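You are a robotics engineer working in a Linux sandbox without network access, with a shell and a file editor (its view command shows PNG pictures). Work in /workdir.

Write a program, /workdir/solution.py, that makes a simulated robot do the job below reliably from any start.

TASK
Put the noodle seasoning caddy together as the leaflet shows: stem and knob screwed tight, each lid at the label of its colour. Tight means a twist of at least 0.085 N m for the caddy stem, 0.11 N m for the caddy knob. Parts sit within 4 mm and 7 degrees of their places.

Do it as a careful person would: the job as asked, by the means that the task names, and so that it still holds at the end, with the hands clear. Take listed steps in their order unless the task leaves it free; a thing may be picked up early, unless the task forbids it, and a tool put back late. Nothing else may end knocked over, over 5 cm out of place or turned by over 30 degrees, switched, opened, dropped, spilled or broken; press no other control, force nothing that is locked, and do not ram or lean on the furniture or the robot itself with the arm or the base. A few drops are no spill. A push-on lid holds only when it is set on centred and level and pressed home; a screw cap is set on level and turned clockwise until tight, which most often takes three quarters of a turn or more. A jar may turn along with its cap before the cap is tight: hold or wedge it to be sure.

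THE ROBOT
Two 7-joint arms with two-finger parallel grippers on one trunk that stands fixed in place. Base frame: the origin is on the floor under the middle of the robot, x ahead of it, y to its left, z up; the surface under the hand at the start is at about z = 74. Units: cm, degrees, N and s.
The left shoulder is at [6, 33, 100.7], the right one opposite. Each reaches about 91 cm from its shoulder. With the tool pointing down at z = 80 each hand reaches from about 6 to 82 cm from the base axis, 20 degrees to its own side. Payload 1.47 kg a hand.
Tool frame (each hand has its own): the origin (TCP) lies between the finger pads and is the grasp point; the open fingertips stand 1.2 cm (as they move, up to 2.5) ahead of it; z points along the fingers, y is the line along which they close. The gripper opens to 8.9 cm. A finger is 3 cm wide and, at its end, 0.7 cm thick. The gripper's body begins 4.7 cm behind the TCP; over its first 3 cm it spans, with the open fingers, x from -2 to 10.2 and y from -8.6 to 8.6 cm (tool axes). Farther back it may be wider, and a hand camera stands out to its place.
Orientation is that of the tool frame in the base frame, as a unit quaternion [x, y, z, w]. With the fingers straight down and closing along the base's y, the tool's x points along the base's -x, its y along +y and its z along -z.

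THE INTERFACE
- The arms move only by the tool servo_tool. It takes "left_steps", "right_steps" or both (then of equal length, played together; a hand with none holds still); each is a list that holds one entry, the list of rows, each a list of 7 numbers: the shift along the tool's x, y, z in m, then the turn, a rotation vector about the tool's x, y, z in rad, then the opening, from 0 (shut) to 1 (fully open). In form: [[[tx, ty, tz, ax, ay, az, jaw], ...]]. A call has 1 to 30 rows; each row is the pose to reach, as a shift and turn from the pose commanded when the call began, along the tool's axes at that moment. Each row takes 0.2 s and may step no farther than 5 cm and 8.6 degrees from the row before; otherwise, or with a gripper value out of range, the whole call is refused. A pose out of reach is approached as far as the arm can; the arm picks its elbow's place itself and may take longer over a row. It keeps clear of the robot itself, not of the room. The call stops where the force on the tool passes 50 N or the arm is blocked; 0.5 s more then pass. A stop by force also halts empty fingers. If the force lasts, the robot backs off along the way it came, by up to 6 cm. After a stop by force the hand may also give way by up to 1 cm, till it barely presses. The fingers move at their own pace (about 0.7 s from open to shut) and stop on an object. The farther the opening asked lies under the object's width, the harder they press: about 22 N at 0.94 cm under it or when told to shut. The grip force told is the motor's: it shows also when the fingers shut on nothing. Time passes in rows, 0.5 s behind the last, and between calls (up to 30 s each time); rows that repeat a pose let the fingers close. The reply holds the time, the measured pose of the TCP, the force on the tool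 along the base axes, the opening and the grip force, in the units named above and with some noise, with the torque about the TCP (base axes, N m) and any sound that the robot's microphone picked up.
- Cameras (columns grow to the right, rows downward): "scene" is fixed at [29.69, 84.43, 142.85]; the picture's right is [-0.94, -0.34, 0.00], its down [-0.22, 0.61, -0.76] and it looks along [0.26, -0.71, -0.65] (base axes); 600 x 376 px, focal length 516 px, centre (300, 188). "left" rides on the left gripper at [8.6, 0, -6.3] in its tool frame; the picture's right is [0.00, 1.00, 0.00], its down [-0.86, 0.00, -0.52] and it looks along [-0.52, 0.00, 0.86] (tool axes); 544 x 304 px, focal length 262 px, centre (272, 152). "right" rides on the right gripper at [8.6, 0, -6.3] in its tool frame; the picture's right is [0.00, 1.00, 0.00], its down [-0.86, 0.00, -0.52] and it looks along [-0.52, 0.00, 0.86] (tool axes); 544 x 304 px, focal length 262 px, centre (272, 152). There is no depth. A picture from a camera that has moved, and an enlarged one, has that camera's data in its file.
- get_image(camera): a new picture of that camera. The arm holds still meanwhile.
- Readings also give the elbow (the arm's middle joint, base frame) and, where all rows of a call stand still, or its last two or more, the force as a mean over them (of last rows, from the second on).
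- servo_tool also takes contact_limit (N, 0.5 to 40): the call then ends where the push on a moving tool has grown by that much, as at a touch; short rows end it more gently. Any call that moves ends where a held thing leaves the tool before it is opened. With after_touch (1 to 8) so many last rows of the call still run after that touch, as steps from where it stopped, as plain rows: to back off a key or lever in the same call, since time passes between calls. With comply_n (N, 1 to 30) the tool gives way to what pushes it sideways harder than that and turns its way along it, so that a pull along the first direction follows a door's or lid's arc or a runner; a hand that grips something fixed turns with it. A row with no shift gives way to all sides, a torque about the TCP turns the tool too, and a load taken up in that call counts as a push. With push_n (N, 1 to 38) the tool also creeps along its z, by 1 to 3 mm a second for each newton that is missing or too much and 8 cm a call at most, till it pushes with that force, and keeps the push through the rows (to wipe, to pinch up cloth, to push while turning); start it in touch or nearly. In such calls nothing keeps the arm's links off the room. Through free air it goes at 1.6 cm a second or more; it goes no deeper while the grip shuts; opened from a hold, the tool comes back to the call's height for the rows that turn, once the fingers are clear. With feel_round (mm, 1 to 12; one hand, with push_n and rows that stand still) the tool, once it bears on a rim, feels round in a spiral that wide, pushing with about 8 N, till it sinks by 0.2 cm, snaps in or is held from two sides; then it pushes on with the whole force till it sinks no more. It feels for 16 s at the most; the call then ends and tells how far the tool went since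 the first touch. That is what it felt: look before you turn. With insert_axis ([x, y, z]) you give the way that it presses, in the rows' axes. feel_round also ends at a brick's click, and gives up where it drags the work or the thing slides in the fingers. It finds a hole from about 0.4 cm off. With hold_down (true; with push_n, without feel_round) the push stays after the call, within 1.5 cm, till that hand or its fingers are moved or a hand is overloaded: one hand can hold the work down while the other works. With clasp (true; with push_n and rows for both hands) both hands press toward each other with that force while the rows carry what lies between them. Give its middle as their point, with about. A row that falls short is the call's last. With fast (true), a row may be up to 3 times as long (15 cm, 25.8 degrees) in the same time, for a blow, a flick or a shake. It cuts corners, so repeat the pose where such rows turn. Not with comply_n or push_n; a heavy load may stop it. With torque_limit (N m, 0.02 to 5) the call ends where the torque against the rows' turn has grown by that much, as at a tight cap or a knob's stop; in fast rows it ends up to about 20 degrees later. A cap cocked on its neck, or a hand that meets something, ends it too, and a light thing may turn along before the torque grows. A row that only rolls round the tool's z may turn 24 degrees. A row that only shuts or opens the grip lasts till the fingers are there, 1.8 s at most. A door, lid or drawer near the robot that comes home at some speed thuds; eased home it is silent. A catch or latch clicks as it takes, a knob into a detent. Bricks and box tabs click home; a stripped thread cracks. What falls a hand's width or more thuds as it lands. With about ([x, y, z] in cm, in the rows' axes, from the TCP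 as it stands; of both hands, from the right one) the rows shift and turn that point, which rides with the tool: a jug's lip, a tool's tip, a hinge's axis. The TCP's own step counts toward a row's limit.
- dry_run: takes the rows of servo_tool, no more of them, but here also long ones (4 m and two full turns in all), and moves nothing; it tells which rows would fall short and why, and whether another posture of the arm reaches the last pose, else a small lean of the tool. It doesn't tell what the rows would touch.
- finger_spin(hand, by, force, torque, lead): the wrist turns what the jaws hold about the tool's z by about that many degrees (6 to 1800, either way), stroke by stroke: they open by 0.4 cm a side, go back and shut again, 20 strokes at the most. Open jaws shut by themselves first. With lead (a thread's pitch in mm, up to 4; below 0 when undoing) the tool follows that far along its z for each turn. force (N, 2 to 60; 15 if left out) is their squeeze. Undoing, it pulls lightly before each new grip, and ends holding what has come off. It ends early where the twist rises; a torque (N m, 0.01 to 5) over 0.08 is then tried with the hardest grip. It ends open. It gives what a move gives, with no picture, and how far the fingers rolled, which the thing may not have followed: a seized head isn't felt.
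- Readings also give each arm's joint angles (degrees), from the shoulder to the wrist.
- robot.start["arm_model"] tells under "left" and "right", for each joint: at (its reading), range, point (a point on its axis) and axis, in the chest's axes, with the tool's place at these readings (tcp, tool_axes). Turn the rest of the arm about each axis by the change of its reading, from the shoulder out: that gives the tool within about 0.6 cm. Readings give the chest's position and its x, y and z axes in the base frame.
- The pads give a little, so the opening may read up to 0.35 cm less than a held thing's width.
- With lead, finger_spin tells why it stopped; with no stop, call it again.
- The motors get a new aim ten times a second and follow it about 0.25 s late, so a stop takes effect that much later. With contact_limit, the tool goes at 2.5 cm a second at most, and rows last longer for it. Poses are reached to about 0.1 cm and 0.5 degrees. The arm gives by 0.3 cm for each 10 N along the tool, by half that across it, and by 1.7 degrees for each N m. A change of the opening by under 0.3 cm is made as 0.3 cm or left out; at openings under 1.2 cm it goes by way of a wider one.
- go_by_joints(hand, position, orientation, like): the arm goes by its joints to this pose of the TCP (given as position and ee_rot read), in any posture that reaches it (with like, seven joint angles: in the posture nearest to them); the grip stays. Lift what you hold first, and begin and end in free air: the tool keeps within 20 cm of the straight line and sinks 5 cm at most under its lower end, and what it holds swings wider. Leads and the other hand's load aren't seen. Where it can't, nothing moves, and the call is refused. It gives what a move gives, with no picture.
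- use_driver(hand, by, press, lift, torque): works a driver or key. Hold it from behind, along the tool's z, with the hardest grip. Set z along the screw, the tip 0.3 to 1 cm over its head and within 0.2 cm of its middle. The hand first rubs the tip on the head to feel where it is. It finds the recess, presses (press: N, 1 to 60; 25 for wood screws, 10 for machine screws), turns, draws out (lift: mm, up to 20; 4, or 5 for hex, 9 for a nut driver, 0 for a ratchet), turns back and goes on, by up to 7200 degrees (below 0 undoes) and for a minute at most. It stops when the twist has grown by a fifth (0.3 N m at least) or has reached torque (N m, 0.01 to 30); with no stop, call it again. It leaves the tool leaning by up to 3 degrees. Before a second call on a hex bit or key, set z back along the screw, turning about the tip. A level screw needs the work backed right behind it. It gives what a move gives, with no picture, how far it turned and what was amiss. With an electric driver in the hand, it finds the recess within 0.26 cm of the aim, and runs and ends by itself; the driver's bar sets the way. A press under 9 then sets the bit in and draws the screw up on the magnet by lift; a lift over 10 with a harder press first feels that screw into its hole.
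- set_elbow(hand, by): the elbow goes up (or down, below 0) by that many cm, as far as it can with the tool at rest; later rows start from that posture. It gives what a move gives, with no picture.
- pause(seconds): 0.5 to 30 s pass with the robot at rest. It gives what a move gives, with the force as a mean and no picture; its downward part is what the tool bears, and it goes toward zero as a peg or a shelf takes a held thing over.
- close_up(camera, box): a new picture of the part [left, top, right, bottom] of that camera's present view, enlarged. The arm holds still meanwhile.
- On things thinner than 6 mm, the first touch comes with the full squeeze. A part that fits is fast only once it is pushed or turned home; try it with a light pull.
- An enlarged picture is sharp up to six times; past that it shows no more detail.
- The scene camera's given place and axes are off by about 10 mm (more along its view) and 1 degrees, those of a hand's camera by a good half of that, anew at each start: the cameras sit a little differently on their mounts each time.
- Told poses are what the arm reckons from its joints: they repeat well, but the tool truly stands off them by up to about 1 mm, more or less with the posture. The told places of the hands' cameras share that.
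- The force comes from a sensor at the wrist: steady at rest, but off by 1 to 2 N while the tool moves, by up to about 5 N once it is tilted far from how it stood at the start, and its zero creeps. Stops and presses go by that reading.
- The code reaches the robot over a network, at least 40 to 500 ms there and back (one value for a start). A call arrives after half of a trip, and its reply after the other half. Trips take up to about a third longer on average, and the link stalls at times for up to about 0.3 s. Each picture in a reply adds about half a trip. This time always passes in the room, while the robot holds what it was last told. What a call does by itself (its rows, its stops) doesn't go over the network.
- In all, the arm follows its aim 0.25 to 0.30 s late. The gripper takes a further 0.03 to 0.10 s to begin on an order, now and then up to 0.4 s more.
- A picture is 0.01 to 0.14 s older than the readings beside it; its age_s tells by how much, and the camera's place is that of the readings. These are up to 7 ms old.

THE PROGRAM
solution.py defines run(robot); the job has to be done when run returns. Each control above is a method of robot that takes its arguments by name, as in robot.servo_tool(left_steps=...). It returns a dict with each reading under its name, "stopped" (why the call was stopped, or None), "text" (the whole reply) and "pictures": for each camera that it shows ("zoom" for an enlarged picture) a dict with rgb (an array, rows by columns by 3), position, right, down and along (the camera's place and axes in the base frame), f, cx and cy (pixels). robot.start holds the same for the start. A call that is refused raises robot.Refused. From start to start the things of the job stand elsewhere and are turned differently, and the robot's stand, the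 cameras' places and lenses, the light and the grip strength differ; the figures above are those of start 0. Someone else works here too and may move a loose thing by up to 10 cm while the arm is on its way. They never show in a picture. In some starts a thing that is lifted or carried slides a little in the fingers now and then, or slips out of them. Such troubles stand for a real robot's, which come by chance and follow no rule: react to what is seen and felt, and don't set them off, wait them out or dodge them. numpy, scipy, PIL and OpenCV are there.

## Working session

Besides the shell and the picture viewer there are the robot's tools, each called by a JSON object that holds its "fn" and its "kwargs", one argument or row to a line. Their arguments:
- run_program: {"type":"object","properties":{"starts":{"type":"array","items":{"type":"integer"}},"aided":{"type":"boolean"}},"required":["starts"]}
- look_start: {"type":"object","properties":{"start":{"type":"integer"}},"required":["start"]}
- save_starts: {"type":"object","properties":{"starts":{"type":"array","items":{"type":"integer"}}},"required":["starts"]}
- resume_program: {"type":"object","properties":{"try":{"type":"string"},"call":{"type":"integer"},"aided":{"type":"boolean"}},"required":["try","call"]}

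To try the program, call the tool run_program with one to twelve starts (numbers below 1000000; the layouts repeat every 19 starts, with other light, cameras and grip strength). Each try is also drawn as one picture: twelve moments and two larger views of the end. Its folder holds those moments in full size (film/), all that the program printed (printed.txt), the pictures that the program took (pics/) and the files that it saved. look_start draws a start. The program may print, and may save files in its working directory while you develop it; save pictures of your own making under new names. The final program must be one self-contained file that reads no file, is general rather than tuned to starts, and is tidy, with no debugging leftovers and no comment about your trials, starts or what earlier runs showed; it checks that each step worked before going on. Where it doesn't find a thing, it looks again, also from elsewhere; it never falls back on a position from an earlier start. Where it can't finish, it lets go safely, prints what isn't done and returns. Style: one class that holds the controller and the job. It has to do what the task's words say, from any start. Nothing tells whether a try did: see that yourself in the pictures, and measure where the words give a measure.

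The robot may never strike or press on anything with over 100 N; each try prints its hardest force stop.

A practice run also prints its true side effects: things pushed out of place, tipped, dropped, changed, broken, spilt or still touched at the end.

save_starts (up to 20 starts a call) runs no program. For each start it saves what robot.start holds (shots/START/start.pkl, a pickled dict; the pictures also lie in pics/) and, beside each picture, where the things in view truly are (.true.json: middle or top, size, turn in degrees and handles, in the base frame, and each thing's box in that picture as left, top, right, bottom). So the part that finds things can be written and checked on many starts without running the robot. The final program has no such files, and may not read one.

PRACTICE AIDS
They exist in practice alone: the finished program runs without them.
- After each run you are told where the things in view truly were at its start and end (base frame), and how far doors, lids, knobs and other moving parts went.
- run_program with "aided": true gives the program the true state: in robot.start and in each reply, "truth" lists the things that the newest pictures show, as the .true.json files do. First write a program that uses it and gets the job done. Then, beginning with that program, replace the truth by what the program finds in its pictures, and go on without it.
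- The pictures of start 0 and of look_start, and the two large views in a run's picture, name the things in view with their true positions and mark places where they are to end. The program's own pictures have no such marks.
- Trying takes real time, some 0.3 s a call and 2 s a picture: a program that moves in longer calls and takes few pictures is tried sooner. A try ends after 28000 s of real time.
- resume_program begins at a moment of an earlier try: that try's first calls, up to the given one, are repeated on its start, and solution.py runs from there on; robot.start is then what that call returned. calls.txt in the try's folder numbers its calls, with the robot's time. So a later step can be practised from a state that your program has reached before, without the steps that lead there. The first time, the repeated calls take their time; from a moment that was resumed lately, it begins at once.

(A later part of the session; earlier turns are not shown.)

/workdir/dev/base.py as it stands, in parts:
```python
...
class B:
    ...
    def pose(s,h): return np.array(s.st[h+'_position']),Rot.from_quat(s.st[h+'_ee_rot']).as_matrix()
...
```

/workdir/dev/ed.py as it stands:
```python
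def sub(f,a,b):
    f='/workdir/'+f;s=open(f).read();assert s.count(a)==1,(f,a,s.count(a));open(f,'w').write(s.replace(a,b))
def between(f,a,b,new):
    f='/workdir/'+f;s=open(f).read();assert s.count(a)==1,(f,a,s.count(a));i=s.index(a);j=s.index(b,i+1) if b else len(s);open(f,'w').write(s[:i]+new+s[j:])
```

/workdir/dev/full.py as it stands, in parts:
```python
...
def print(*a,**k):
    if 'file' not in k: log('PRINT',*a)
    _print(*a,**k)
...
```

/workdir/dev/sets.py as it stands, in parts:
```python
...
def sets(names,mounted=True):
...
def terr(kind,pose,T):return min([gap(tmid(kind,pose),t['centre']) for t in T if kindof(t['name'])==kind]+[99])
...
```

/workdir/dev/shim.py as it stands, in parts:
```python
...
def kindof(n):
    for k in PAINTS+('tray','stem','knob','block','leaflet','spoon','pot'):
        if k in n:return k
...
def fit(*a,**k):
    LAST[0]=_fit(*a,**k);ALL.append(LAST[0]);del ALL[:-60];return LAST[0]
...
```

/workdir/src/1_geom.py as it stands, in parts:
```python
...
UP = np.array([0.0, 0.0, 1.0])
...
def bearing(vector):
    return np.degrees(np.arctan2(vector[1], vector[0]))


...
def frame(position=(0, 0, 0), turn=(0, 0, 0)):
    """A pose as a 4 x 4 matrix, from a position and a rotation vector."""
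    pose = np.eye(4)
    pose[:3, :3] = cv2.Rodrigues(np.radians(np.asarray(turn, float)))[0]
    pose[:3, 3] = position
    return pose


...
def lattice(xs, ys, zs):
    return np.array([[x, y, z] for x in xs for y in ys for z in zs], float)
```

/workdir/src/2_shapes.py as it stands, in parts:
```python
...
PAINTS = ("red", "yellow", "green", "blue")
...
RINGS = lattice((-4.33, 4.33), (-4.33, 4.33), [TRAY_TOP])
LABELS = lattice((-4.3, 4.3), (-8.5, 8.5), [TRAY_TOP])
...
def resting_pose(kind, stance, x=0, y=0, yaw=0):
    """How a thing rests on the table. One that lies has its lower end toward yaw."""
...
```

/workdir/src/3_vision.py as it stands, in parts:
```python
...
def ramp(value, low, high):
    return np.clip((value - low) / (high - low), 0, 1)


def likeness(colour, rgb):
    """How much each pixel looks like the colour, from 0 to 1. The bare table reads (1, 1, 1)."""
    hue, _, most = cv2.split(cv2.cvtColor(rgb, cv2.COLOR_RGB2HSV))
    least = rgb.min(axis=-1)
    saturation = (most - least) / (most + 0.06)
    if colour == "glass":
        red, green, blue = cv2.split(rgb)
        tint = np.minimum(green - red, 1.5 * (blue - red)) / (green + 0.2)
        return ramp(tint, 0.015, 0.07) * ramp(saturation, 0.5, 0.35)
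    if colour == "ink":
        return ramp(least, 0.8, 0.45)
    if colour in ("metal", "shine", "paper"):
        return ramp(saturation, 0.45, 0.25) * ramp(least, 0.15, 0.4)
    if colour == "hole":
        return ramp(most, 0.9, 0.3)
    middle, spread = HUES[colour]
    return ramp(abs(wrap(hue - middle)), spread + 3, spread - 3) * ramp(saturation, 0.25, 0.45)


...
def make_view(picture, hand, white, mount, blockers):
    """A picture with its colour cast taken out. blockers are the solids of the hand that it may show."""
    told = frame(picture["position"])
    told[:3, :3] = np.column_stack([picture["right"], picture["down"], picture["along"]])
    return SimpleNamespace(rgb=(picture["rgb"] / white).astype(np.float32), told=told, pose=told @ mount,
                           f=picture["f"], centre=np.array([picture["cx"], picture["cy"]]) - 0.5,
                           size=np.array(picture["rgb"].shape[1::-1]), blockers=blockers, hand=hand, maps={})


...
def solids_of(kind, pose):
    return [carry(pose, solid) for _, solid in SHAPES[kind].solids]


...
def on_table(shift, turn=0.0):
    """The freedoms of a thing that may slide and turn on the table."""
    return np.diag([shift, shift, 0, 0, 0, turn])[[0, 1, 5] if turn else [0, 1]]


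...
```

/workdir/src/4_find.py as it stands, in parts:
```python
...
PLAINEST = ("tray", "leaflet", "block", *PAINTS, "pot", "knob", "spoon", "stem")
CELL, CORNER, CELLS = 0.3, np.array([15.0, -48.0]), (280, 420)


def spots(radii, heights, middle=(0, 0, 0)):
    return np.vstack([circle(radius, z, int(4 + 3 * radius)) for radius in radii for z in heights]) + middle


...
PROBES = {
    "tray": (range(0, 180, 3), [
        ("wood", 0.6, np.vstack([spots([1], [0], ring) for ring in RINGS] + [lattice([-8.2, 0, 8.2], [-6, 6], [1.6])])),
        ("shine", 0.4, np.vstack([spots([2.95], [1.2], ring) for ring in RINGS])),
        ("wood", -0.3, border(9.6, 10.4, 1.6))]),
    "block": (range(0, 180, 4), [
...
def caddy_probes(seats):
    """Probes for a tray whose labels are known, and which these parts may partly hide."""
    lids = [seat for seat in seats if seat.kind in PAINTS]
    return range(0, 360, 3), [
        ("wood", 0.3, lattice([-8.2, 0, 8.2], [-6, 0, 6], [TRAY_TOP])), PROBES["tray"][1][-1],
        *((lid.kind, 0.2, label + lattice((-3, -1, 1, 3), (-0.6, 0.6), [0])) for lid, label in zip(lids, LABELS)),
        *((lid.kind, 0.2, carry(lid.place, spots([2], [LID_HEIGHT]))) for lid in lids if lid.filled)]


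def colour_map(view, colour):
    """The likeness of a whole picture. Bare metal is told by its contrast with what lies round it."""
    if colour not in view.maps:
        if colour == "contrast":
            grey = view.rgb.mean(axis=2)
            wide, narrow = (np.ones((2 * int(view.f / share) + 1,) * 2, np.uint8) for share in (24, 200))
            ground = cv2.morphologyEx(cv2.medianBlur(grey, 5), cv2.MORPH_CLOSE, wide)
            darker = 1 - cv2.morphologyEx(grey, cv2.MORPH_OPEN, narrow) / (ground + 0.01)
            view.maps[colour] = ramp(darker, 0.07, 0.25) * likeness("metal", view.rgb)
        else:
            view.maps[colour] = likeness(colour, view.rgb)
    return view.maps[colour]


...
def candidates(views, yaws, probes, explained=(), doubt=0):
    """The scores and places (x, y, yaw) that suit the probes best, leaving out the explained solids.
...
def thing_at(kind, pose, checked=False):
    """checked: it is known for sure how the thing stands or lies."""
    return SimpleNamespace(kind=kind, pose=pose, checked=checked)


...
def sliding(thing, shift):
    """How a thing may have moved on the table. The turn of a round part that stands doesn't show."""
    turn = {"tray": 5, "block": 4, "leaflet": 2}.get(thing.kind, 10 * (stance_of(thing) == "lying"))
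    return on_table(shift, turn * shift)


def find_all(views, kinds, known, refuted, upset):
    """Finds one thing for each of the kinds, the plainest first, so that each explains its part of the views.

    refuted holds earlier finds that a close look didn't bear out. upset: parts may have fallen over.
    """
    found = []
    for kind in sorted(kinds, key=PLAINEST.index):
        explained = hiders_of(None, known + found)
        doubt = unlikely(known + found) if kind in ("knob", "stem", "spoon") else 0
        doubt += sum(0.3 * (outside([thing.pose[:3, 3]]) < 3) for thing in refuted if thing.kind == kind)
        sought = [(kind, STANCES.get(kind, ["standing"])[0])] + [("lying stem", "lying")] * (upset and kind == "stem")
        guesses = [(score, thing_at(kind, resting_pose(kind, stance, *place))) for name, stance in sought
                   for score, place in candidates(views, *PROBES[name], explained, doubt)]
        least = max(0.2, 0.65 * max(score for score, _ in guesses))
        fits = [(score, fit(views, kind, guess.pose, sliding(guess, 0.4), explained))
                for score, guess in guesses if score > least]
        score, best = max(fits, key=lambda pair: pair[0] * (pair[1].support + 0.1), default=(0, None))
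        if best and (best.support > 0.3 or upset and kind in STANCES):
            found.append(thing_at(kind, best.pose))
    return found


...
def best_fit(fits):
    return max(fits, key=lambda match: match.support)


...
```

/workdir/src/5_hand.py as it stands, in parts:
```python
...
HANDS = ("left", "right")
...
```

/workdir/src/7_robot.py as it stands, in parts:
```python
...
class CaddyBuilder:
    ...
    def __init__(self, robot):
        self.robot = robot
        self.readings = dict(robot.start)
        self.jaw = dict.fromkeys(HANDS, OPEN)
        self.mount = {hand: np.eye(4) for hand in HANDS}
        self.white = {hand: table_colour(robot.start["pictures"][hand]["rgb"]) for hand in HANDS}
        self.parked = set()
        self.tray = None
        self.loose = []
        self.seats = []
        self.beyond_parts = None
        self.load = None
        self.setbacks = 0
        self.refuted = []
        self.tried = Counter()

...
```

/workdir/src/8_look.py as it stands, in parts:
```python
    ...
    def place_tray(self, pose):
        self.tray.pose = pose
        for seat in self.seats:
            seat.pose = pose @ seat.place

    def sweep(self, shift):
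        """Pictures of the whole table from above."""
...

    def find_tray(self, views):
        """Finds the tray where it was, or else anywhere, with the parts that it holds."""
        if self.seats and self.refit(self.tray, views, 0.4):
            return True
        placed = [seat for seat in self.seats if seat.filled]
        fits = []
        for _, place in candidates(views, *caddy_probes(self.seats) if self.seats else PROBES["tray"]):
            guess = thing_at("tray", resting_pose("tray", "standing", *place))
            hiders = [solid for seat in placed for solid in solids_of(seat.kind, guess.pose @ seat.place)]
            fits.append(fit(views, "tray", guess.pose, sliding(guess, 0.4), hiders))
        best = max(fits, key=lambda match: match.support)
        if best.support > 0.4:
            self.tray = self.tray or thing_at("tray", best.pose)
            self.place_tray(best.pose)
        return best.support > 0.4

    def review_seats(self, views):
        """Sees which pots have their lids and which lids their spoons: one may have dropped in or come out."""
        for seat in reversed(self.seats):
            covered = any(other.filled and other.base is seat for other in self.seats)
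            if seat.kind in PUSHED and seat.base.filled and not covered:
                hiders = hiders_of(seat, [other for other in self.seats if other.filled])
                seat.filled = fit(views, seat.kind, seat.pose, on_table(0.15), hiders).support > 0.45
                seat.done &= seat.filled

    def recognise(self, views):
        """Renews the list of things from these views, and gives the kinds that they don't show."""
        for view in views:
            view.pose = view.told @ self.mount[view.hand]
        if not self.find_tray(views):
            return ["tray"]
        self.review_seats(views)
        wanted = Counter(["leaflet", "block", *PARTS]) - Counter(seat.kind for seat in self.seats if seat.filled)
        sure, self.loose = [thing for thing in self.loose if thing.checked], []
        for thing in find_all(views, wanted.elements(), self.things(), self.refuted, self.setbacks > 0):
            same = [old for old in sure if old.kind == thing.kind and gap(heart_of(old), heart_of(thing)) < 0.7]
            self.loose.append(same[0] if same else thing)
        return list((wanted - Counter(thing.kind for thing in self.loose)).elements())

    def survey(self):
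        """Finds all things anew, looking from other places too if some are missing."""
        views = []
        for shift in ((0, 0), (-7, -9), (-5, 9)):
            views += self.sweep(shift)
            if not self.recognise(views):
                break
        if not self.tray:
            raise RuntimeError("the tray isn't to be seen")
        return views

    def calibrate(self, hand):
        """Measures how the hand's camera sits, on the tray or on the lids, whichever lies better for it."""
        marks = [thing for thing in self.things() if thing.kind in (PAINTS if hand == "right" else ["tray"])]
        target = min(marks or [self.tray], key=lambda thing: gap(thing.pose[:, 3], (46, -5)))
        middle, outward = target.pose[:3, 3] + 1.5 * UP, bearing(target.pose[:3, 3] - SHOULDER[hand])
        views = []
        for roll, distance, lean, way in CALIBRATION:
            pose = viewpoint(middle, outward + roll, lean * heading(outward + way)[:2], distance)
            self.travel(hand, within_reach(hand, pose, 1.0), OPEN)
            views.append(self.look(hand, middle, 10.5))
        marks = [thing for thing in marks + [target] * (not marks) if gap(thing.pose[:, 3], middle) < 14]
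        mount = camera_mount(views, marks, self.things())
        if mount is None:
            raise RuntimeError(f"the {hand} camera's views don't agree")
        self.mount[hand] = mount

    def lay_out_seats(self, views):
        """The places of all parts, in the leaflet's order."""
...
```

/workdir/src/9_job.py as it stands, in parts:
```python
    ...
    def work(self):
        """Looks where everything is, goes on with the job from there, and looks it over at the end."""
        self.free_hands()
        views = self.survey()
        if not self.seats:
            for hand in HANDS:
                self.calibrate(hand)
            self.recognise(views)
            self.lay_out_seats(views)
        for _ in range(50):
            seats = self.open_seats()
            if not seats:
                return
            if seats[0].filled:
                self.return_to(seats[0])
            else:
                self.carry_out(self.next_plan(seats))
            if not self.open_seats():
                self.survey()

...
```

```bash
cd /workdir; cat dev/sets.py dev/t21.py dev/t22.py dev/sv2.py dev/shim.py dev/full.py dev/ed.py; cat dev/lib.py | head -60
```

```text
import sys,time,os,re;sys.path.insert(0,'dev')
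from lib import *
def build():
    os.makedirs('dev/sets',exist_ok=True)
    for r in sorted(glob.glob('runs/01[5-9]_*/data.pkl')+glob.glob('runs/0[2-9]*/data.pkl')):
        n=r.split('/')[1];f=f'dev/sets/{n}.pkl'
        if os.path.exists(f):continue
        d=pickle.load(open(r,'rb'));V=d['views'][:8]
        if not d['truth']:continue
        T={}
        if V[0].get('truth') is not None:
            for v in V:
                for t in v['truth']:T[t['name'],tuple(t['centre'])]=t
        pickle.dump(dict(views=V,truth=list(T.values()) or d['truth'],white=d['white'],mount=d['mount']),open(f,'wb'))
def sets(names,mounted=True):
    for f in sorted(glob.glob('dev/sets/*.pkl')):
        n=f[9:-4]
        if names and not any(n.endswith(a) or n.startswith(a+'_') for a in names):continue
        d=pickle.load(open(f,'rb'));V=[]
        for v in d['views']:
            pic=dict(rgb=v['rgb'],position=v['told'][:3,3],right=v['told'][:3,0],down=v['told'][:3,1],along=v['told'][:3,2],f=v['f'],cx=v['centre'][0]+.5,cy=v['centre'][1]+.5)
            V.append(make_view(pic,v['hand'],d['white'][v['hand']],d['mount'][v['hand']] if mounted else np.eye(4),v['blockers']));V[-1].raw=v['rgb']
        yield n,V,d['truth'],d
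def tmid(kind,pose):return carry(pose,{'spoon':(0,0,-2.45),'leaflet':(9.65,0,13.3),'tray':(0,0,1.5),'block':(0,0,3.9),'stem':(0,0,6.25),'knob':(0,0,1.7),'pot':(0,0,3.4)}.get(kind,(0,0,.8)))
def terr(kind,pose,T):return min([gap(tmid(kind,pose),t['centre']) for t in T if kindof(t['name'])==kind]+[99])
if __name__=='__main__':build()
import sys;sys.path.insert(0,'dev')
from sets import *
for n,V,T,d in sets(sys.argv[2:]):
    out=[]
    for kind in sys.argv[1].split(','):
        for sc,pl in candidates(V,*PROBES[kind]):
            g=thing_at(kind,resting_pose(kind,'standing',*pl));r=fit(V,kind,g.pose,sliding(g,.4));out.append(f'{kind[0]} {sc:.2f}/{r.support:.2f} e{terr(kind,r.pose,T):.1f}')
            if kind=='tray':break
    print(n,d['white']['left'].round(),[table_colour(v.raw).round().astype(int).tolist() for v in V[4:7:2]],' | '.join(out))
import sys;sys.path.insert(0,'dev')
from sets import *
ims=[]
for a in sys.argv[1:]:
    n,c,*I=a.split(':')
    for _,V,T,d in sets([n]):
        print(n,d['white'],[table_colour(v.raw).round().astype(int).tolist() for v in V])
        for i in I:
            v=V[int(i)];m=np.repeat((colour_map(v,c)*255).astype(np.uint8)[...,None],3,2)
            ims.append(cv2.resize(np.hstack([(np.clip(v.rgb*.75,0,1)[...,::-1]*255).astype(np.uint8),m]),None,fx=.7,fy=.7,interpolation=cv2.INTER_AREA))
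grid(ims,2)
import sys;sys.path.insert(0,'dev')
from lib import *
ims=[];D={}
for a in sys.argv[2:]:
    r,i=a.split(':');d=D.get(r) or D.setdefault(r,load2(r))
    v=d['V'][int(i)];items=list(v.things)+([(v.load[0],v.tool@v.load[1])] if v.load else [])
    items=[(k,p) for k,p in items if in_picture(v,project(v,p[:3,3]),-100) and (p[:3,3]-v.pose[:3,3])@v.pose[:3,2]>3]
    im=draw(v,items if sys.argv[1]=='1' else [],im=v.raw[...,::-1].copy());im=cv2.resize(im,(544,304),interpolation=cv2.INTER_AREA)
    cv2.putText(im,a,(4,16),0,.5,(0,0,255),1);ims.append(im)
grid(ims,min(len(ims),2 if len(ims)<5 else 3))

# ---- dev shim
import pickle,time,traceback
np.set_printoptions(precision=2,suppress=True,linewidth=200)
LOGF=open('log.txt','w');TRUTH={};VIEWS=[];B=[None]
def log(*a):
    print(f"[{B[0].readings['clock']:.0f}]",*a,file=LOGF,flush=True)
def kindof(n):
    for k in PAINTS+('tray','stem','knob','block','leaflet','spoon','pot'):
        if k in n:return k
def true_mid(kind,pose):
    return carry(pose,{'spoon':(0,0,-2.45),'leaflet':(9.65,0,13.3),'tray':(0,0,1.5),'block':(0,0,3.9),'stem':(0,0,6.25),'knob':(0,0,1.7),'pot':(0,0,3.4)}.get(kind,(0,0,.8)))
def true_err(kind,pose):
    c=true_mid(kind,pose);L=[np.array(t['centre']) for t in B[0].readings.get('truth',[]) if kindof(t['name'])==kind]
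    return min((c-x for x in L),key=np.linalg.norm) if L else None
def wrap_method(name,after):
    f=getattr(CaddyBuilder,name)
    def g(self,*a,**k):
        r=f(self,*a,**k);after(self,r,*a,**k);return r
    setattr(CaddyBuilder,name,g)
MINY=[0]
def _call(self,r,control,**k):
    MINY[0]=min(MINY[0],self.readings['right_elbow'][1] if self.readings['clock']>12 else 0)
    odd=[l for l in r['text'].split('\n') if 'leant' in l or ('out of reach' in l and control!='set_elbow') or 'sound' in l or 'heard' in l]
    if (r.get('stopped') and 'as much as was asked' not in r['stopped'] and 'sank' not in r['stopped']) or odd: log('  call',control,r.get('stopped'),odd)
    for t in r.get('truth',[]):TRUTH[t['name'],tuple(t['centre'])]=t
wrap_method('call',_call)
def _look(self,v,hand,*a):
    VIEWS.append(dict(hand=hand,rgb=np.round(v.rgb*self.white[hand]).astype(np.uint8),told=v.told,pose=v.pose,f=v.f,centre=v.centre,blockers=v.blockers,tool=self.tool(hand),clock=self.readings['clock'],zoom=bool(a),truth=self.readings.get('truth'),
       things=[(t.kind,t.pose.copy()) for t in self.things()],load=self.load and (self.load.kind,self.load.pose.copy())));v.n=len(VIEWS)-1
wrap_method('look',_look)
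_fit=fit;LAST=[None];ALL=[]
def fit(*a,**k):
    LAST[0]=_fit(*a,**k);ALL.append(LAST[0]);del ALL[:-60];return LAST[0]
wrap_method('refit',lambda self,r,thing,views,shift:log('  refit',thing.kind,[v.n for v in views],r,f'{LAST[0].support:.2f}',thing.pose[:3,3],'err',true_err(thing.kind,thing.pose)))
wrap_method('recognise',lambda self,r,views:log('recognise',[v.n for v in views][::7],'missing',r,' '.join(f"{t.kind}({t.pose[0,3]:.0f},{t.pose[1,3]:.0f})" for t in self.things() if not hasattr(t,'filled'))))
wrap_method('calibrate',lambda self,r,h:log('mount',h,self.mount[h][:3,3],Rotation.from_matrix(self.mount[h][:3,:3]).as_rotvec(degrees=True)))
def dump(b):
    pickle.dump(dict(views=VIEWS,truth=list(TRUTH.values()),white=b.white,mount=b.mount,things=[(t.kind,t.pose) for t in b.things()],seats=[(s.kind,s.place,s.filled) for s in b.seats]),open('data.pkl','wb'))
    log('min right elbow y',MINY[0],'pictures',len(VIEWS))
def pre_method(name,before):
    f=getattr(CaddyBuilder,name)
    def g(self,*a,**k):
        before(self,*a,**k);return f(self,*a,**k)
    setattr(CaddyBuilder,name,g)
def _plan(self,p):
    g=p.thing.pose@p.side@p.way.pose;y,l=yaw_and_lean(g)
    log('PLAN',p.thing.kind,stance_of(p.thing)[:4],p.thing.pose[:2,3],p.hand,'SEAT' if p.seat else 'SHIFT',p.goal[:2,3],f'worth {p.worth:.2f} w {p.way.width} open {p.way.opening:.1f} z {g[2,3]:.1f} yaw {y:.0f} lean',l.round(),'call',NC[0])
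NC=[0]
def _count(self,*a,**k):NC[0]+=1
pre_method('call',_count)
pre_method('carry_out',_plan)
SUP=[0]
def _sl(self):self._old=self.load.pose.copy();ALL.clear()
pre_method('see_load',_sl)
def _sl2(self,r):
    SUP[0]=([f.support for f in ALL if np.allclose(f.pose,self.load_pose())]+[0])[0]
    d=self.load.pose[:3,3]-self._old[:3,3];log('  load',len(VIEWS)-1,f'{SUP[0]:.2f} d',d,'tilt',round(angle_between(self.load.pose[:3,2],self._old[:3,2]),1),'w',self.readings[self.load.hand+'_opening'],'err',true_err(self.load.kind,self.load_pose()))
wrap_method('see_load',_sl2)
wrap_method('feel_down',lambda self,r,h,*a,**k:self.load and log('  down',r,self.load_pose()[:3,3],self.readings[h+'_ft_force']))
wrap_method('press',lambda self,r,h,*a,**k:log('  press',a,k,self.load_pose()[:3,3] if self.load else self.tool(h)[:3,3],self.readings[h+'_ft_force']))
wrap_method('wiggle_in',lambda self,r,h:log('  wiggle',self.readings['stopped'],self.load_pose()[:3,3] if self.load else self.tool(h)[:3,3],self.readings[h+'_ft_force']))
wrap_method('inspect',lambda self,r,t:log('  inspect',t.kind,len(VIEWS)-1,stance_of(t),t.pose[:3,3],'axis',t.pose[:3,2],f'{IDS[0].support:.2f}','err',true_err(t.kind,t.pose)))
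_id=identify;IDS=[None]
def identify(*a):
    IDS[0]=_id(*a);return IDS[0]
def _ph(self,r,h,seat):
    log('  home',round(carry(self.tool(h),finger_points(0))[:,2].min()-85.3,2),self.readings[h+'_ft_force'])
wrap_method('push_home',_ph)
_c=CaddyBuilder.call
def _cc(self,c,**k):
    l=self.load
    try:return _c(self,c,**k)
    except RuntimeError:
        log('DROP',l.kind,f"after {self.readings['clock']-GT[0]:.1f}s",'from',l.origin[:3,3],'at',(self.tool(l.hand)@l.pose)[:3,3],'open',self.readings[l.hand+'_opening'],self.readings['stopped'],[x for x in self.readings['text'].split('\n') if 'thud' in x]);raise
CaddyBuilder.call=_cc
wrap_method('twist',lambda self,r,h,n:log('  twist',round(r,3),self.tool(h)[:3,3]))
wrap_method('call',lambda self,r,c,**k:c=='finger_spin' and log('  spin',r.get('fingers rolled'),self.tool(k['hand'])[:3,3]))
wrap_method('review_seats',lambda self,r,v:self.seats and log('  seats',''.join('-fD'[int(s.filled)+int(s.done)] for s in self.seats)))
pre_method('return_to',lambda self,s:log('PRINT return_to',s.kind))
_t=CaddyBuilder.take;GT=[0]
def _tt(self,p):
    r=_t(self,p);GT[0]=self.readings['clock'];return r
CaddyBuilder.take=_tt
_print=print
def print(*a,**k):
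    if 'file' not in k: log('PRINT',*a)
    _print(*a,**k)
def run(robot):
    b=B[0]=CaddyBuilder(robot)
    try: b.build()
    except Exception: log(traceback.format_exc());_print('CRASH')
    dump(b)
def sub(f,a,b):
    f='/workdir/'+f;s=open(f).read();assert s.count(a)==1,(f,a,s.count(a));open(f,'w').write(s.replace(a,b))
def between(f,a,b,new):
    f='/workdir/'+f;s=open(f).read();assert s.count(a)==1,(f,a,s.count(a));i=s.index(a);j=s.index(b,i+1) if b else len(s);open(f,'w').write(s[:i]+new+s[j:])
import glob,pickle,sys,json
import numpy as np
np.set_printoptions(precision=2,suppress=True,linewidth=150)
for f in sorted(glob.glob('/workdir/src/[1-6]_*.py')): exec(compile(open(f).read(),f,'exec'))
def grid(ims,cols,out='/workdir/v/a.png'):
    h=max(i.shape[0] for i in ims);w=max(i.shape[1] for i in ims)
    ims=[np.pad(i,((0,h-i.shape[0]),(0,w-i.shape[1]),(0,0))) for i in ims]
    while len(ims)%cols:ims.append(ims[0]*0)
    cv2.imwrite(out,np.vstack([np.hstack(ims[i:i+cols]) for i in range(0,len(ims),cols)]))
def draw(view,items,scale=1,im=None):
    if im is None: im=(np.clip(view.rgb*.75,0,1)[...,::-1]*255).astype(np.uint8).copy()
    im=cv2.resize(im,None,fx=scale,fy=scale,interpolation=cv2.INTER_CUBIC)
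    for kind,pose in items:
        for p,n,c in outline(view,kind,pose,cover(view,view.blockers)):
            for u in (project(view,carry(pose,p))+.5)*scale-.5: cv2.circle(im,tuple(np.round(u*8).astype(int)),5,(255,0,255),-1,cv2.LINE_AA,3)
    return im
def load(run):
    D,T,white=pickle.load(open(glob.glob(f'/workdir/runs/*_start{run}/data.pkl')[0],'rb'))
    for d in D:
        d['view']=SimpleNamespace(rgb=(d['rgb']/white[d['hand']]).astype(np.float32),told=d['told'],pose=d['told'].copy(),f=d['f'],centre=d['centre'],size=np.array(d['rgb'].shape[1::-1]),blockers=d['blockers'],hand=d['hand'],maps={})
    return D,T

def kindof(n):
    for k in PAINTS+('tray','stem','knob','block','leaflet','spoon','pot'):
        if k in n:return k
def load2(run):
    d=pickle.load(open(sorted(glob.glob(f'/workdir/runs/{run}/data.pkl'))[-1],'rb'))
    d['V']=[SimpleNamespace(rgb=(v['rgb']/d['white'][v['hand']]).astype(np.float32),size=np.array(v['rgb'].shape[1::-1]),maps={},raw=v['rgb'],**{k:x for k,x in v.items() if k!='rgb'}) for v in d['views']]
    return d
```

```bash
cd /workdir; python dev/t22.py 016_start8:glass:1:4:5 016_start17:glass:1:4:5 016_start9:glass:4 015_start0:glass:4
```

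```text
016_start8 {'left': array([202., 195., 177.]), 'right': array([221., 217., 197.])} [[221, 216, 195], [200, 194, 173], [232, 229, 209], [241, 238, 219], [220, 214, 196], [192, 185, 165], [209, 203, 184], [224, 219, 201]]
016_start17 {'left': array([214., 197., 180.]), 'right': array([209., 186., 164.])} [[211, 186, 163], [205, 182, 160], [220, 196, 175], [221, 195, 169], [242, 222, 204], [201, 184, 165], [232, 214, 197], [250, 231, 213]]
016_start9 {'left': array([203., 187., 168.]), 'right': array([145., 132., 113.])} [[145, 132, 113], [131, 118, 100], [138, 127, 110], [135, 124, 108], [197, 182, 165], [191, 175, 155], [190, 174, 155], [214, 198, 180]]
015_start0 {'left': array([178., 173., 163.]), 'right': array([190., 183., 173.])} [[187, 180, 168], [183, 177, 168], [200, 194, 186], [171, 164, 154], [191, 184, 174], [182, 175, 164], [197, 191, 178], [197, 192, 182]]
```

View /workdir/v/a.png

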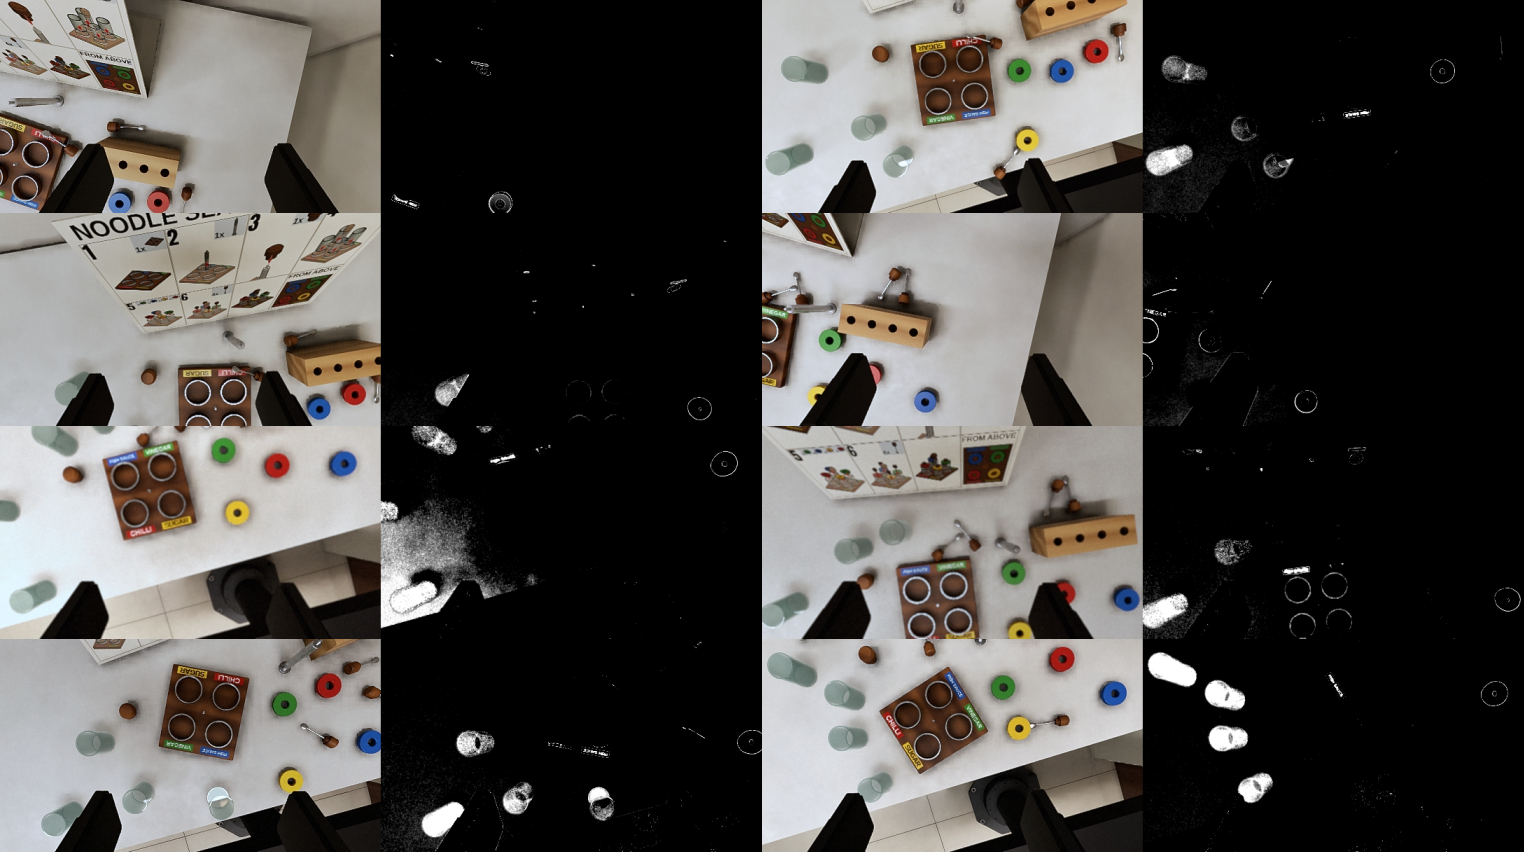

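```bash
cd /workdir; python - <<'E'
import sys;sys.path.insert(0,'dev')
from ed import *
sub('src/3_vision.py','''        tint = np.minimum(green - red, 1.5 * (blue - red)) / (green + 0.2)
        return ramp(tint, 0.015, 0.07) * ramp(saturation, 0.5, 0.35)''','''        tint = np.minimum(green - (red + blue) / 2, green - red) / (green + 0.2)
        return ramp(tint, 0.008, 0.035) * ramp(saturation, 0.45, 0.3)''')
sub('src/3_vision.py','''    return SimpleNamespace(rgb=(picture["rgb"] / white).astype(np.float32), told=told, pose=told @ mount,
''','''    rgb = np.minimum(picture["rgb"] / white, 250 / white.max()).astype(np.float32)
    return SimpleNamespace(rgb=rgb, told=told, pose=told @ mount,
''')
E
python dev/t22.py 016_start8:glass:1:4:5 016_start17:glass:1:4:5 016_start9:glass:4 015_start0:glass:4 >/dev/null; python dev/t21.py pot
```

```text
015_start0 [178. 173. 163.] [[191, 184, 174], [197, 191, 178]] p 0.82/0.75 e0.0 | p 0.79/0.84 e0.1 | p 0.77/0.82 e0.1 | p 0.70/0.76 e0.1
015_start12 [146. 143. 137.] [[165, 163, 156], [173, 170, 164]] p 0.77/0.80 e0.1 | p 0.77/0.81 e0.1 | p 0.75/0.70 e0.2 | p 0.73/0.81 e0.2
015_start2 [190. 181. 167.] [[188, 180, 168], [189, 180, 164]] p 0.72/0.88 e0.1 | p 0.71/0.84 e0.0 | p 0.71/0.86 e0.0 | p 0.69/0.87 e0.1
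015_start3 [195. 186. 180.] [[189, 181, 176], [182, 174, 167]] p 0.70/0.75 e0.0 | p 0.62/0.77 e0.3 | p 0.53/0.85 e0.2 | p 0.50/0.75 e0.0
015_start4 [176. 164. 149.] [[177, 165, 149], [165, 154, 138]] p 0.84/0.76 e0.0 | p 0.80/0.77 e0.0 | p 0.77/0.77 e0.1 | p 0.66/0.81 e0.1
015_start7 [187. 176. 161.] [[191, 179, 165], [184, 172, 154]] p 0.77/0.64 e0.3 | p 0.75/0.77 e0.1 | p 0.62/0.69 e0.4 | p 0.62/0.65 e0.3
016_start1 [168. 155. 143.] [[188, 174, 161], [176, 162, 149]] p 0.81/0.77 e0.3 | p 0.78/0.87 e0.3 | p 0.75/0.83 e0.3 | p 0.71/0.86 e0.4
016_start10 [149. 143. 128.] [[136, 131, 117], [139, 133, 117]] p 0.76/0.68 e0.3 | p 0.68/0.89 e0.2 | p 0.67/0.63 e0.1 | p 0.58/0.69 e0.3
016_start15 [209. 196. 182.] [[225, 211, 199], [201, 189, 174]] p 0.80/0.75 e0.1 | p 0.77/0.71 e0.2 | p 0.66/0.85 e0.1 | p 0.62/0.67 e0.3
016_start17 [214. 197. 180.] [[242, 222, 204], [232, 214, 197]] p 0.71/0.81 e0.1 | p 0.71/0.85 e0.1 | p 0.65/0.80 e0.1 | p 0.61/0.92 e0.0
016_start5 [184. 170. 156.] [[188, 174, 160], [193, 180, 165]] p 0.83/0.65 e0.2 | p 0.78/0.79 e0.2 | p 0.66/0.83 e0.2 | p 0.65/0.67 e0.2
016_start6 [186. 175. 162.] [[182, 173, 162], [174, 165, 153]] p 0.80/0.72 e0.2 | p 0.77/0.75 e0.2 | p 0.75/0.75 e0.2 | p 0.64/0.74 e0.3
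016_start8 [202. 195. 177.] [[220, 214, 196], [209, 203, 184]] p 0.73/0.79 e0.1 | p 0.69/0.55 e0.1 | p 0.68/0.73 e0.1 | p 0.68/0.89 e0.1
016_start9 [203. 187. 168.] [[197, 182, 165], [190, 174, 155]] p 0.74/0.52 e0.5 | p 0.66/0.45 e1.0 | p 0.59/0.43 e1.4 | p 0.56/0.51 e0.8
```

View /workdir/v/a.png

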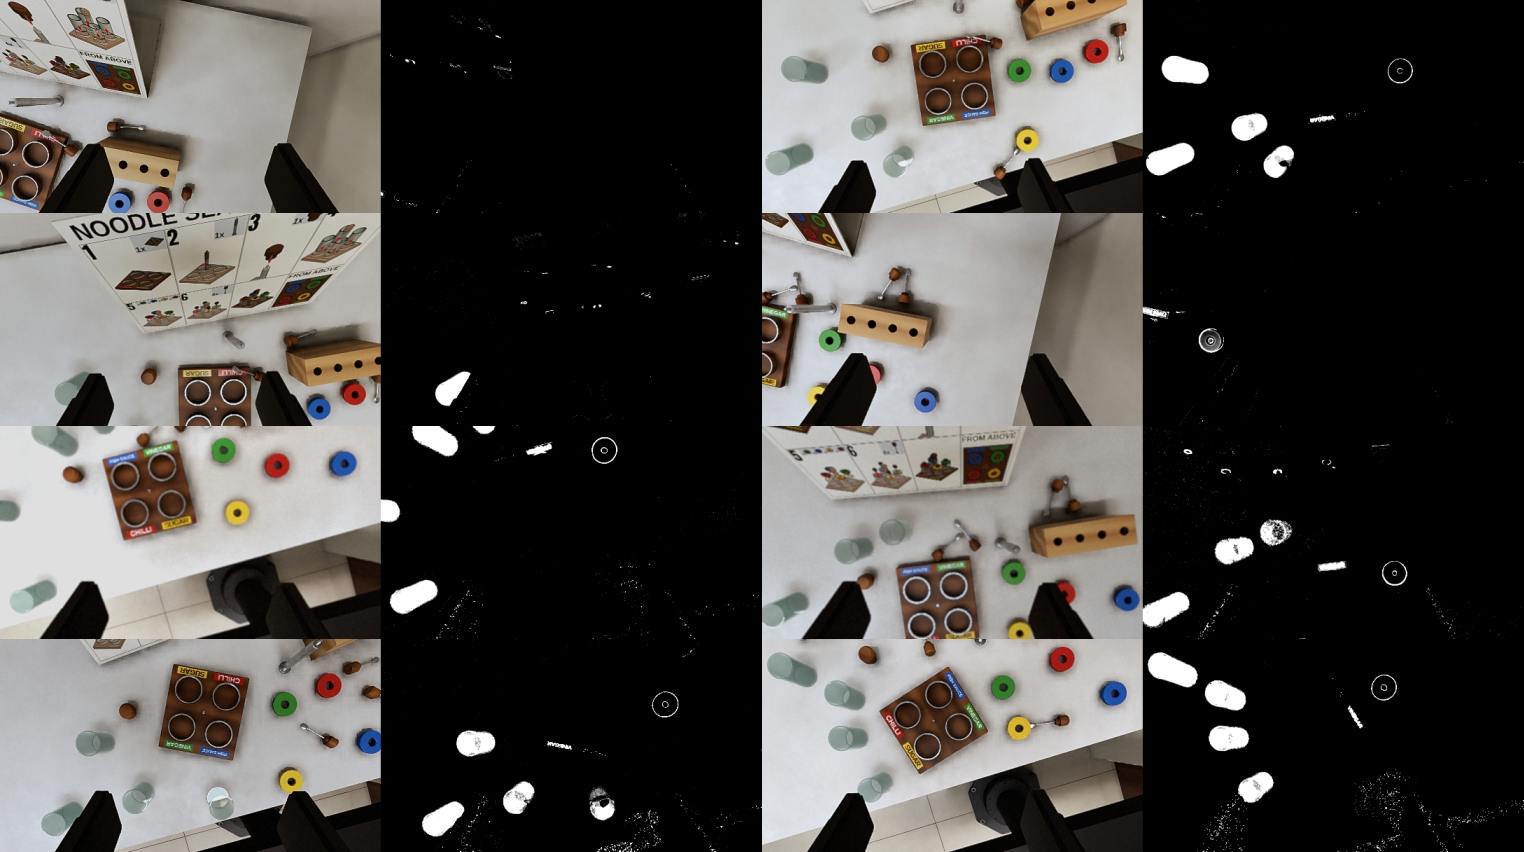

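```bash
cd /workdir; python - <<'E'
import sys;sys.path.insert(0,'dev')
from ed import *
sub('src/4_find.py','''        ("shine", 0.4, np.vstack([spots([2.95], [1.2], ring) for ring in RINGS])),
''','''        ("paint", 0.5, np.vstack([label + LABEL_SPOTS for label in LABELS])),
''')
sub('src/4_find.py','''label + lattice((-3, -1, 1, 3), (-0.6, 0.6), [0]))''','''label + LABEL_SPOTS)''')
sub('src/4_find.py','''(280, 420)
''','''(280, 420)
LABEL_SPOTS = lattice((-3, -1, 1, 3), (-0.6, 0.6), [0])
''')
sub('src/4_find.py','''        else:
            view.maps[colour] = likeness(colour, view.rgb)''','''        elif colour == "paint":
            view.maps[colour] = np.max([colour_map(view, paint) for paint in PAINTS], axis=0)
        else:
            view.maps[colour] = likeness(colour, view.rgb)''')
E
cat > dev/t24.py <<'E'
import sys;sys.path.insert(0,'dev')
from sets import *
for m in (False,True):
  for n,V,T,d in sets(sys.argv[1:],m):
    out=[];ty=[t for t in T if kindof(t['name'])=='tray'][0]
    for sc,pl in candidates(V,*PROBES['tray'])[:2]:
        g=thing_at('tray',resting_pose('tray','standing',*pl));r=fit(V,'tray',g.pose,sliding(g,.4))
        r2=fit(V,'tray',g.pose@frame(turn=90*UP),sliding(g,.4))
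        out.append(f"{sc:.2f}/{r.support:.2f} (90: {r2.support:.2f}) e{terr('tray',r.pose,T):.1f} yaw {pl[2]:.0f}->{bearing(r.pose[:3,0])%180:.0f}")
    print(n,m,ty.get('turn'),' | '.join(out))
E
python dev/t24.py
```

```text
015_start0 False None 0.66/0.49 (90: 0.36) e0.3 yaw 15->16 | 0.48/0.34 (90: 0.23) e0.2 yaw 3->10
015_start12 False None 0.66/0.50 (90: 0.41) e0.9 yaw 87->87 | 0.47/0.50 (90: 0.35) e0.9 yaw 84->87
015_start2 False None 0.61/0.56 (90: 0.43) e0.1 yaw 87->86 | 0.44/0.56 (90: 0.42) e0.2 yaw 87->86
015_start3 False None 0.54/0.41 (90: 0.30) e1.0 yaw 90->91 | 0.50/0.38 (90: 0.28) e0.3 yaw 90->92
015_start4 False None 0.70/0.66 (90: 0.51) e0.0 yaw 87->88 | 0.50/0.67 (90: 0.50) e0.0 yaw 87->88
015_start7 False None 0.64/0.42 (90: 0.33) e0.5 yaw 90->90 | 0.47/0.49 (90: 0.39) e0.8 yaw 87->90
016_start1 False None 0.68/0.60 (90: 0.50) e0.5 yaw 87->88 | 0.48/0.38 (90: 0.40) e0.3 yaw 87->88
016_start10 False None 0.61/0.50 (90: 0.45) e1.1 yaw 90->92 | 0.47/0.50 (90: 0.23) e1.2 yaw 102->92
016_start15 False None 0.72/0.65 (90: 0.52) e0.4 yaw 72->71 | 0.57/0.65 (90: 0.52) e0.4 yaw 72->71
016_start17 False None 0.62/0.41 (90: 0.30) e0.2 yaw 87->88 | 0.48/0.29 (90: 0.22) e0.8 yaw 87->87
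016_start5 False None 0.64/0.65 (90: 0.55) e0.4 yaw 105->106 | 0.46/0.17 (90: 0.16) e2.6 yaw 108->105
016_start6 False None 0.60/0.36 (90: 0.32) e1.0 yaw 90->90 | 0.51/0.41 (90: 0.35) e0.5 yaw 96->91
016_start8 False None 0.68/0.60 (90: 0.49) e0.9 yaw 81->81 | 0.50/0.59 (90: 0.50) e0.9 yaw 81->81
016_start9 False None 0.55/0.34 (90: 0.28) e0.8 yaw 60->63 | 0.54/0.30 (90: 0.25) e0.9 yaw 63->63
015_start0 True None 0.71/0.73 (90: 0.54) e0.1 yaw 15->15 | 0.48/0.22 (90: 0.23) e1.2 yaw 0->2
015_start12 True None 0.74/0.82 (90: 0.61) e0.1 yaw 87->87 | 0.53/0.82 (90: 0.61) e0.1 yaw 87->87
015_start2 True None 0.64/0.84 (90: 0.68) e0.1 yaw 87->86 | 0.48/0.85 (90: 0.31) e0.1 yaw 87->86
015_start3 True None 0.68/0.72 (90: 0.53) e0.1 yaw 93->92 | 0.49/0.61 (90: 0.53) e0.1 yaw 93->92
015_start4 True None 0.72/0.74 (90: 0.53) e0.2 yaw 87->88 | 0.48/0.76 (90: 0.56) e0.2 yaw 87->88
015_start7 True None 0.71/0.73 (90: 0.56) e0.1 yaw 90->90 | 0.51/0.73 (90: 0.56) e0.1 yaw 90->90
016_start1 True None 0.75/0.74 (90: 0.53) e0.3 yaw 87->88 | 0.53/0.75 (90: 0.53) e0.3 yaw 87->88
016_start10 True None 0.67/0.62 (90: 0.47) e0.1 yaw 90->91 | 0.47/0.55 (90: 0.25) e0.2 yaw 102->92
016_start15 True None 0.73/0.71 (90: 0.50) e0.0 yaw 72->71 | 0.54/0.71 (90: 0.50) e0.0 yaw 72->71
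016_start17 True None 0.76/0.82 (90: 0.61) e0.1 yaw 87->88 | 0.52/0.81 (90: 0.25) e0.1 yaw 87->88
016_start5 True None 0.63/0.62 (90: 0.45) e0.1 yaw 105->106 | 0.51/0.56 (90: 0.45) e0.4 yaw 105->106
016_start6 True None 0.76/0.75 (90: 0.55) e0.1 yaw 90->90 | 0.54/0.76 (90: 0.19) e0.1 yaw 90->90
016_start8 True None 0.70/0.67 (90: 0.53) e0.1 yaw 81->81 | 0.53/0.52 (90: 0.34) e0.4 yaw 81->81
016_start9 True None 0.55/0.34 (90: 0.28) e0.8 yaw 60->63 | 0.54/0.30 (90: 0.25) e0.9 yaw 63->63
```

```bash
cd /workdir; python - <<'E'
import sys;sys.path.insert(0,'dev')
from ed import *
between('src/8_look.py','    def find_tray(self','    def review_seats','''    def find_tray(self, views):
        """Finds the tray, with the parts that it holds, where it was or else anywhere."""
        def fit_at(pose):
            hiders = [solid for seat in self.seats if seat.filled for solid in solids_of(seat.kind, pose @ seat.place)]
            return fit(views, "tray", pose, on_table(0.4, 2), hiders)

        fits = [fit_at(self.tray.pose)] if self.seats else []
        if not fits or fits[0].support < 0.6:
            guesses = candidates(views, *caddy_probes(self.seats) if self.seats else PROBES["tray"])
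            fits += [fit_at(resting_pose("tray", "standing", *place)) for score, place in guesses
                     if score > 0.85 * guesses[0][0] > 0]
        best = best_fit(fits) if fits else None
        if not best or best.support < (0.4 if self.calibrated else 0.15):
            return False
        self.tray = self.tray or thing_at("tray", best.pose)
        self.place_tray(best.pose)
        return True

''')
sub('src/8_look.py','self.refuted, self.setbacks > 0):','self.refuted, self.calibrated, self.setbacks > 0):')
between('src/8_look.py','    def survey(self','    def calibrate(','''    def survey(self):
        """Finds all things anew, looking from other places too if some are missing."""
        views = []
        for shift in ((0, 0), (-7, -9), (-5, 9)):
            views += self.sweep(shift)
            if not self.calibrated and not {"tray", "leaflet"} & set(self.recognise(views)):
                for hand in HANDS:
                    self.calibrate(hand)
                self.calibrated = True
            if self.calibrated and not self.recognise(views):
                break
        if not self.calibrated:
            raise RuntimeError("the tray and the leaflet aren't both to be seen")
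        if not self.seats:
            self.lay_out_seats(views)

''')
sub('src/9_job.py','''        views = self.survey()
        if not self.seats:
            for hand in HANDS:
                self.calibrate(hand)
            self.recognise(views)
            self.lay_out_seats(views)
''','''        self.survey()
''')
sub('src/7_robot.py','''        self.parked = set()
''','''        self.calibrated = False
        self.parked = set()
''')
sub('src/4_find.py','def find_all(views, kinds, known, refuted, upset):','def find_all(views, kinds, known, refuted, exact, upset):')
sub('src/4_find.py','''didn't bear out. upset: parts may have fallen over.
''','''didn't bear out. exact: the cameras have been measured.
    upset: parts may have fallen over.
''')
sub('src/4_find.py','''(best.support > 0.3 or upset and''','''(best.support > 0.3 or not exact or upset and''')
E
grep -h "refit tray" runs/01[56]*/log.txt | awk '{print $(6)}' | grep '^0' | sort | awk '{printf "%s ",$1}' | cut -c1-400; echo; grep -n "PRINT\|PLAN\|inspect\|recognise\|DROP" runs/016_start10/log.txt | tail -42 | cut -c1-260
```

```text
0.37 0.58 0.64 0.67 0.67 0.68 0.68 0.68 0.69 0.70 0.70 0.70 0.70 0.71 0.71 0.71 0.71 0.71 0.72 0.72 0.72 0.72 0.72 0.73 0.73 0.73 0.73 0.73 0.74 0.74 0.74 0.74 0.75 0.75 0.75 0.76 0.76 0.77 0.77 0.78 0.78 0.81 0.82 0.82 0.82 0.85 0.86 0.86 0.86 0.88 0.89 0.89 0.90 0.90 0.91 0.91 0.91 0.91 0.92 0.92 0.92 0.92 0.93 0.93 0.93 0.93 0.93 0.94 0.94 0.94 0.94 0.94 0.94 0.94 0.94 0.95 0.95 0.95 0.95 0.95 

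152:[1752] PRINT Setback: the spoon isn't where it seemed to be
155:[1782] recognise [164, 171] missing [] tray(46,25) leaflet(69,20) block(52,-12) spoon(47,-13)
156:[1800]   inspect spoon 173 lying [ 47.6  -13.45  75.24] axis [0.45 0.89 0.12] 0.74 err [ 0.2  -0.02  0.06]
157:[1800] PLAN spoon lyin [ 47.6  -13.45] left SHIFT [36. -9.] worth 0.06 w 0.3 open 2.1 z 77.3 yaw 66 lean [21.  0.] call 760
160:[1870] PRINT Setback: the spoon isn't where it seemed to be
163:[1901] recognise [178, 185] missing [] tray(46,25) leaflet(69,20) block(52,-12) spoon(47,-13)
164:[1920]   inspect spoon 187 lying [ 47.6  -13.46  75.26] axis [0.45 0.88 0.13] 0.80 err [ 0.2  -0.02  0.04]
165:[1920] PLAN spoon lyin [ 47.6  -13.46] left SHIFT [36. -9.] worth 0.09 w 0.3 open 2.1 z 77.3 yaw 65 lean [22.  1.] call 817
168:[1990] PRINT Setback: the spoon isn't where it seemed to be
171:[2021] recognise [192, 199] missing [] tray(46,25) leaflet(69,20) block(52,-12) spoon(47,-13)
172:[2039]   inspect spoon 201 lying [ 47.59 -13.45  75.24] axis [0.45 0.89 0.12] 0.78 err [ 0.18 -0.02  0.05]
173:[2039] PLAN spoon lyin [ 47.59 -13.45] left SHIFT [48.  6.] worth 0.06 w 0.3 open 1.2 z 77.3 yaw -115 lean [21.  1.] call 873
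176:[2101] PRINT Setback: the spoon isn't where it seemed to be
179:[2136] recognise [206, 213] missing [] tray(46,25) leaflet(69,20) block(52,-12) spoon(47,-13)
180:[2154]   inspect spoon 215 lying [ 47.65 -13.47  75.24] axis [0.43 0.9  0.12] 0.78 err [0.21 0.03 0.03]
181:[2154] PLAN spoon lyin [ 47.65 -13.47] left SHIFT [36. -9.] worth 0.06 w 0.3 open 2.1 z 77.3 yaw 67 lean [21.  1.] call 929
184:[2226] PRINT Setback: the spoon isn't where it seemed to be
187:[2256] recognise [220, 227] missing [] tray(46,25) leaflet(69,20) block(52,-12) spoon(47,-13)
188:[2274]   inspect spoon 229 lying [ 47.65 -13.48  75.25] axis [0.42 0.9  0.07] 0.76 err [0.22 0.01 0.18]
189:[2274] PLAN spoon lyin [ 47.65 -13.48] left SHIFT [36. -9.] worth 0.05 w 0.3 open 2.1 z 77.5 yaw 68 lean [20. -1.] call 987
192:[2345] PRINT Setback: the spoon isn't where it seemed to be
195:[2375] recognise [234, 241] missing [] tray(46,25) leaflet(69,20) block(52,-12) spoon(47,-14)
196:[2392]   inspect spoon 243 lying [ 47.65 -13.47  75.24] axis [0.42 0.9  0.12] 0.77 err [0.21 0.03 0.04]
197:[2392] PLAN spoon lyin [ 47.65 -13.47] left SHIFT [36. -9.] worth 0.06 w 0.3 open 2.1 z 77.3 yaw 67 lean [21.  1.] call 1043
200:[2466] PRINT Setback: the spoon isn't where it seemed to be
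203:[2494] recognise [248, 255] missing [] tray(46,25) leaflet(69,20) block(52,-12) spoon(47,-14)
204:[2511]   inspect spoon 257 lying [ 47.65 -13.45  75.24] axis [0.42 0.9  0.12] 0.82 err [0.21 0.05 0.04]
205:[2511] PLAN spoon lyin [ 47.65 -13.45] left SHIFT [36. -9.] worth 0.06 w 0.3 open 2.1 z 77.3 yaw 67 lean [21.  1.] call 1101
208:[2583] PRINT Setback: the spoon isn't where it seemed to be
211:[2613] recognise [262, 269] missing [] tray(46,25) leaflet(69,20) block(52,-12) spoon(47,-14)
212:[2630]   inspect spoon 271 lying [ 47.66 -13.47  75.24] axis [0.42 0.9  0.12] 0.82 err [0.22 0.03 0.04]
213:[2630] PLAN spoon lyin [ 47.66 -13.47] left SHIFT [36. -9.] worth 0.06 w 0.3 open 2.1 z 77.3 yaw 67 lean [21.  1.] call 1158
216:[2703] PRINT Setback: the spoon isn't where it seemed to be
219:[2731] recognise [276, 283] missing [] tray(46,25) leaflet(69,20) block(52,-12) spoon(47,-13)
220:[2747]   inspect spoon 285 lying [ 47.66 -13.47  75.24] axis [0.42 0.9  0.13] 0.82 err [0.22 0.03 0.03]
221:[2747] PLAN spoon lyin [ 47.66 -13.47] left SHIFT [36. -9.] worth 0.06 w 0.3 open 2.1 z 77.3 yaw 67 lean [21.  2.] call 1215
224:[2820] PRINT Setback: the spoon isn't where it seemed to be
227:[2849] recognise [290, 297] missing [] tray(46,25) leaflet(69,20) block(52,-12) spoon(47,-14)
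228:[2867]   inspect spoon 299 lying [ 47.64 -13.48  75.24] axis [0.42 0.9  0.12] 0.79 err [0.21 0.02 0.03]
229:[2867] PLAN spoon lyin [ 47.64 -13.48] left SHIFT [36. -9.] worth 0.06 w 0.3 open 2.1 z 77.3 yaw 67 lean [21.  1.] call 1271
232:[2938] PRINT Setback: the spoon isn't where it seemed to be
233:[2947] PRINT Not done: spoon
```

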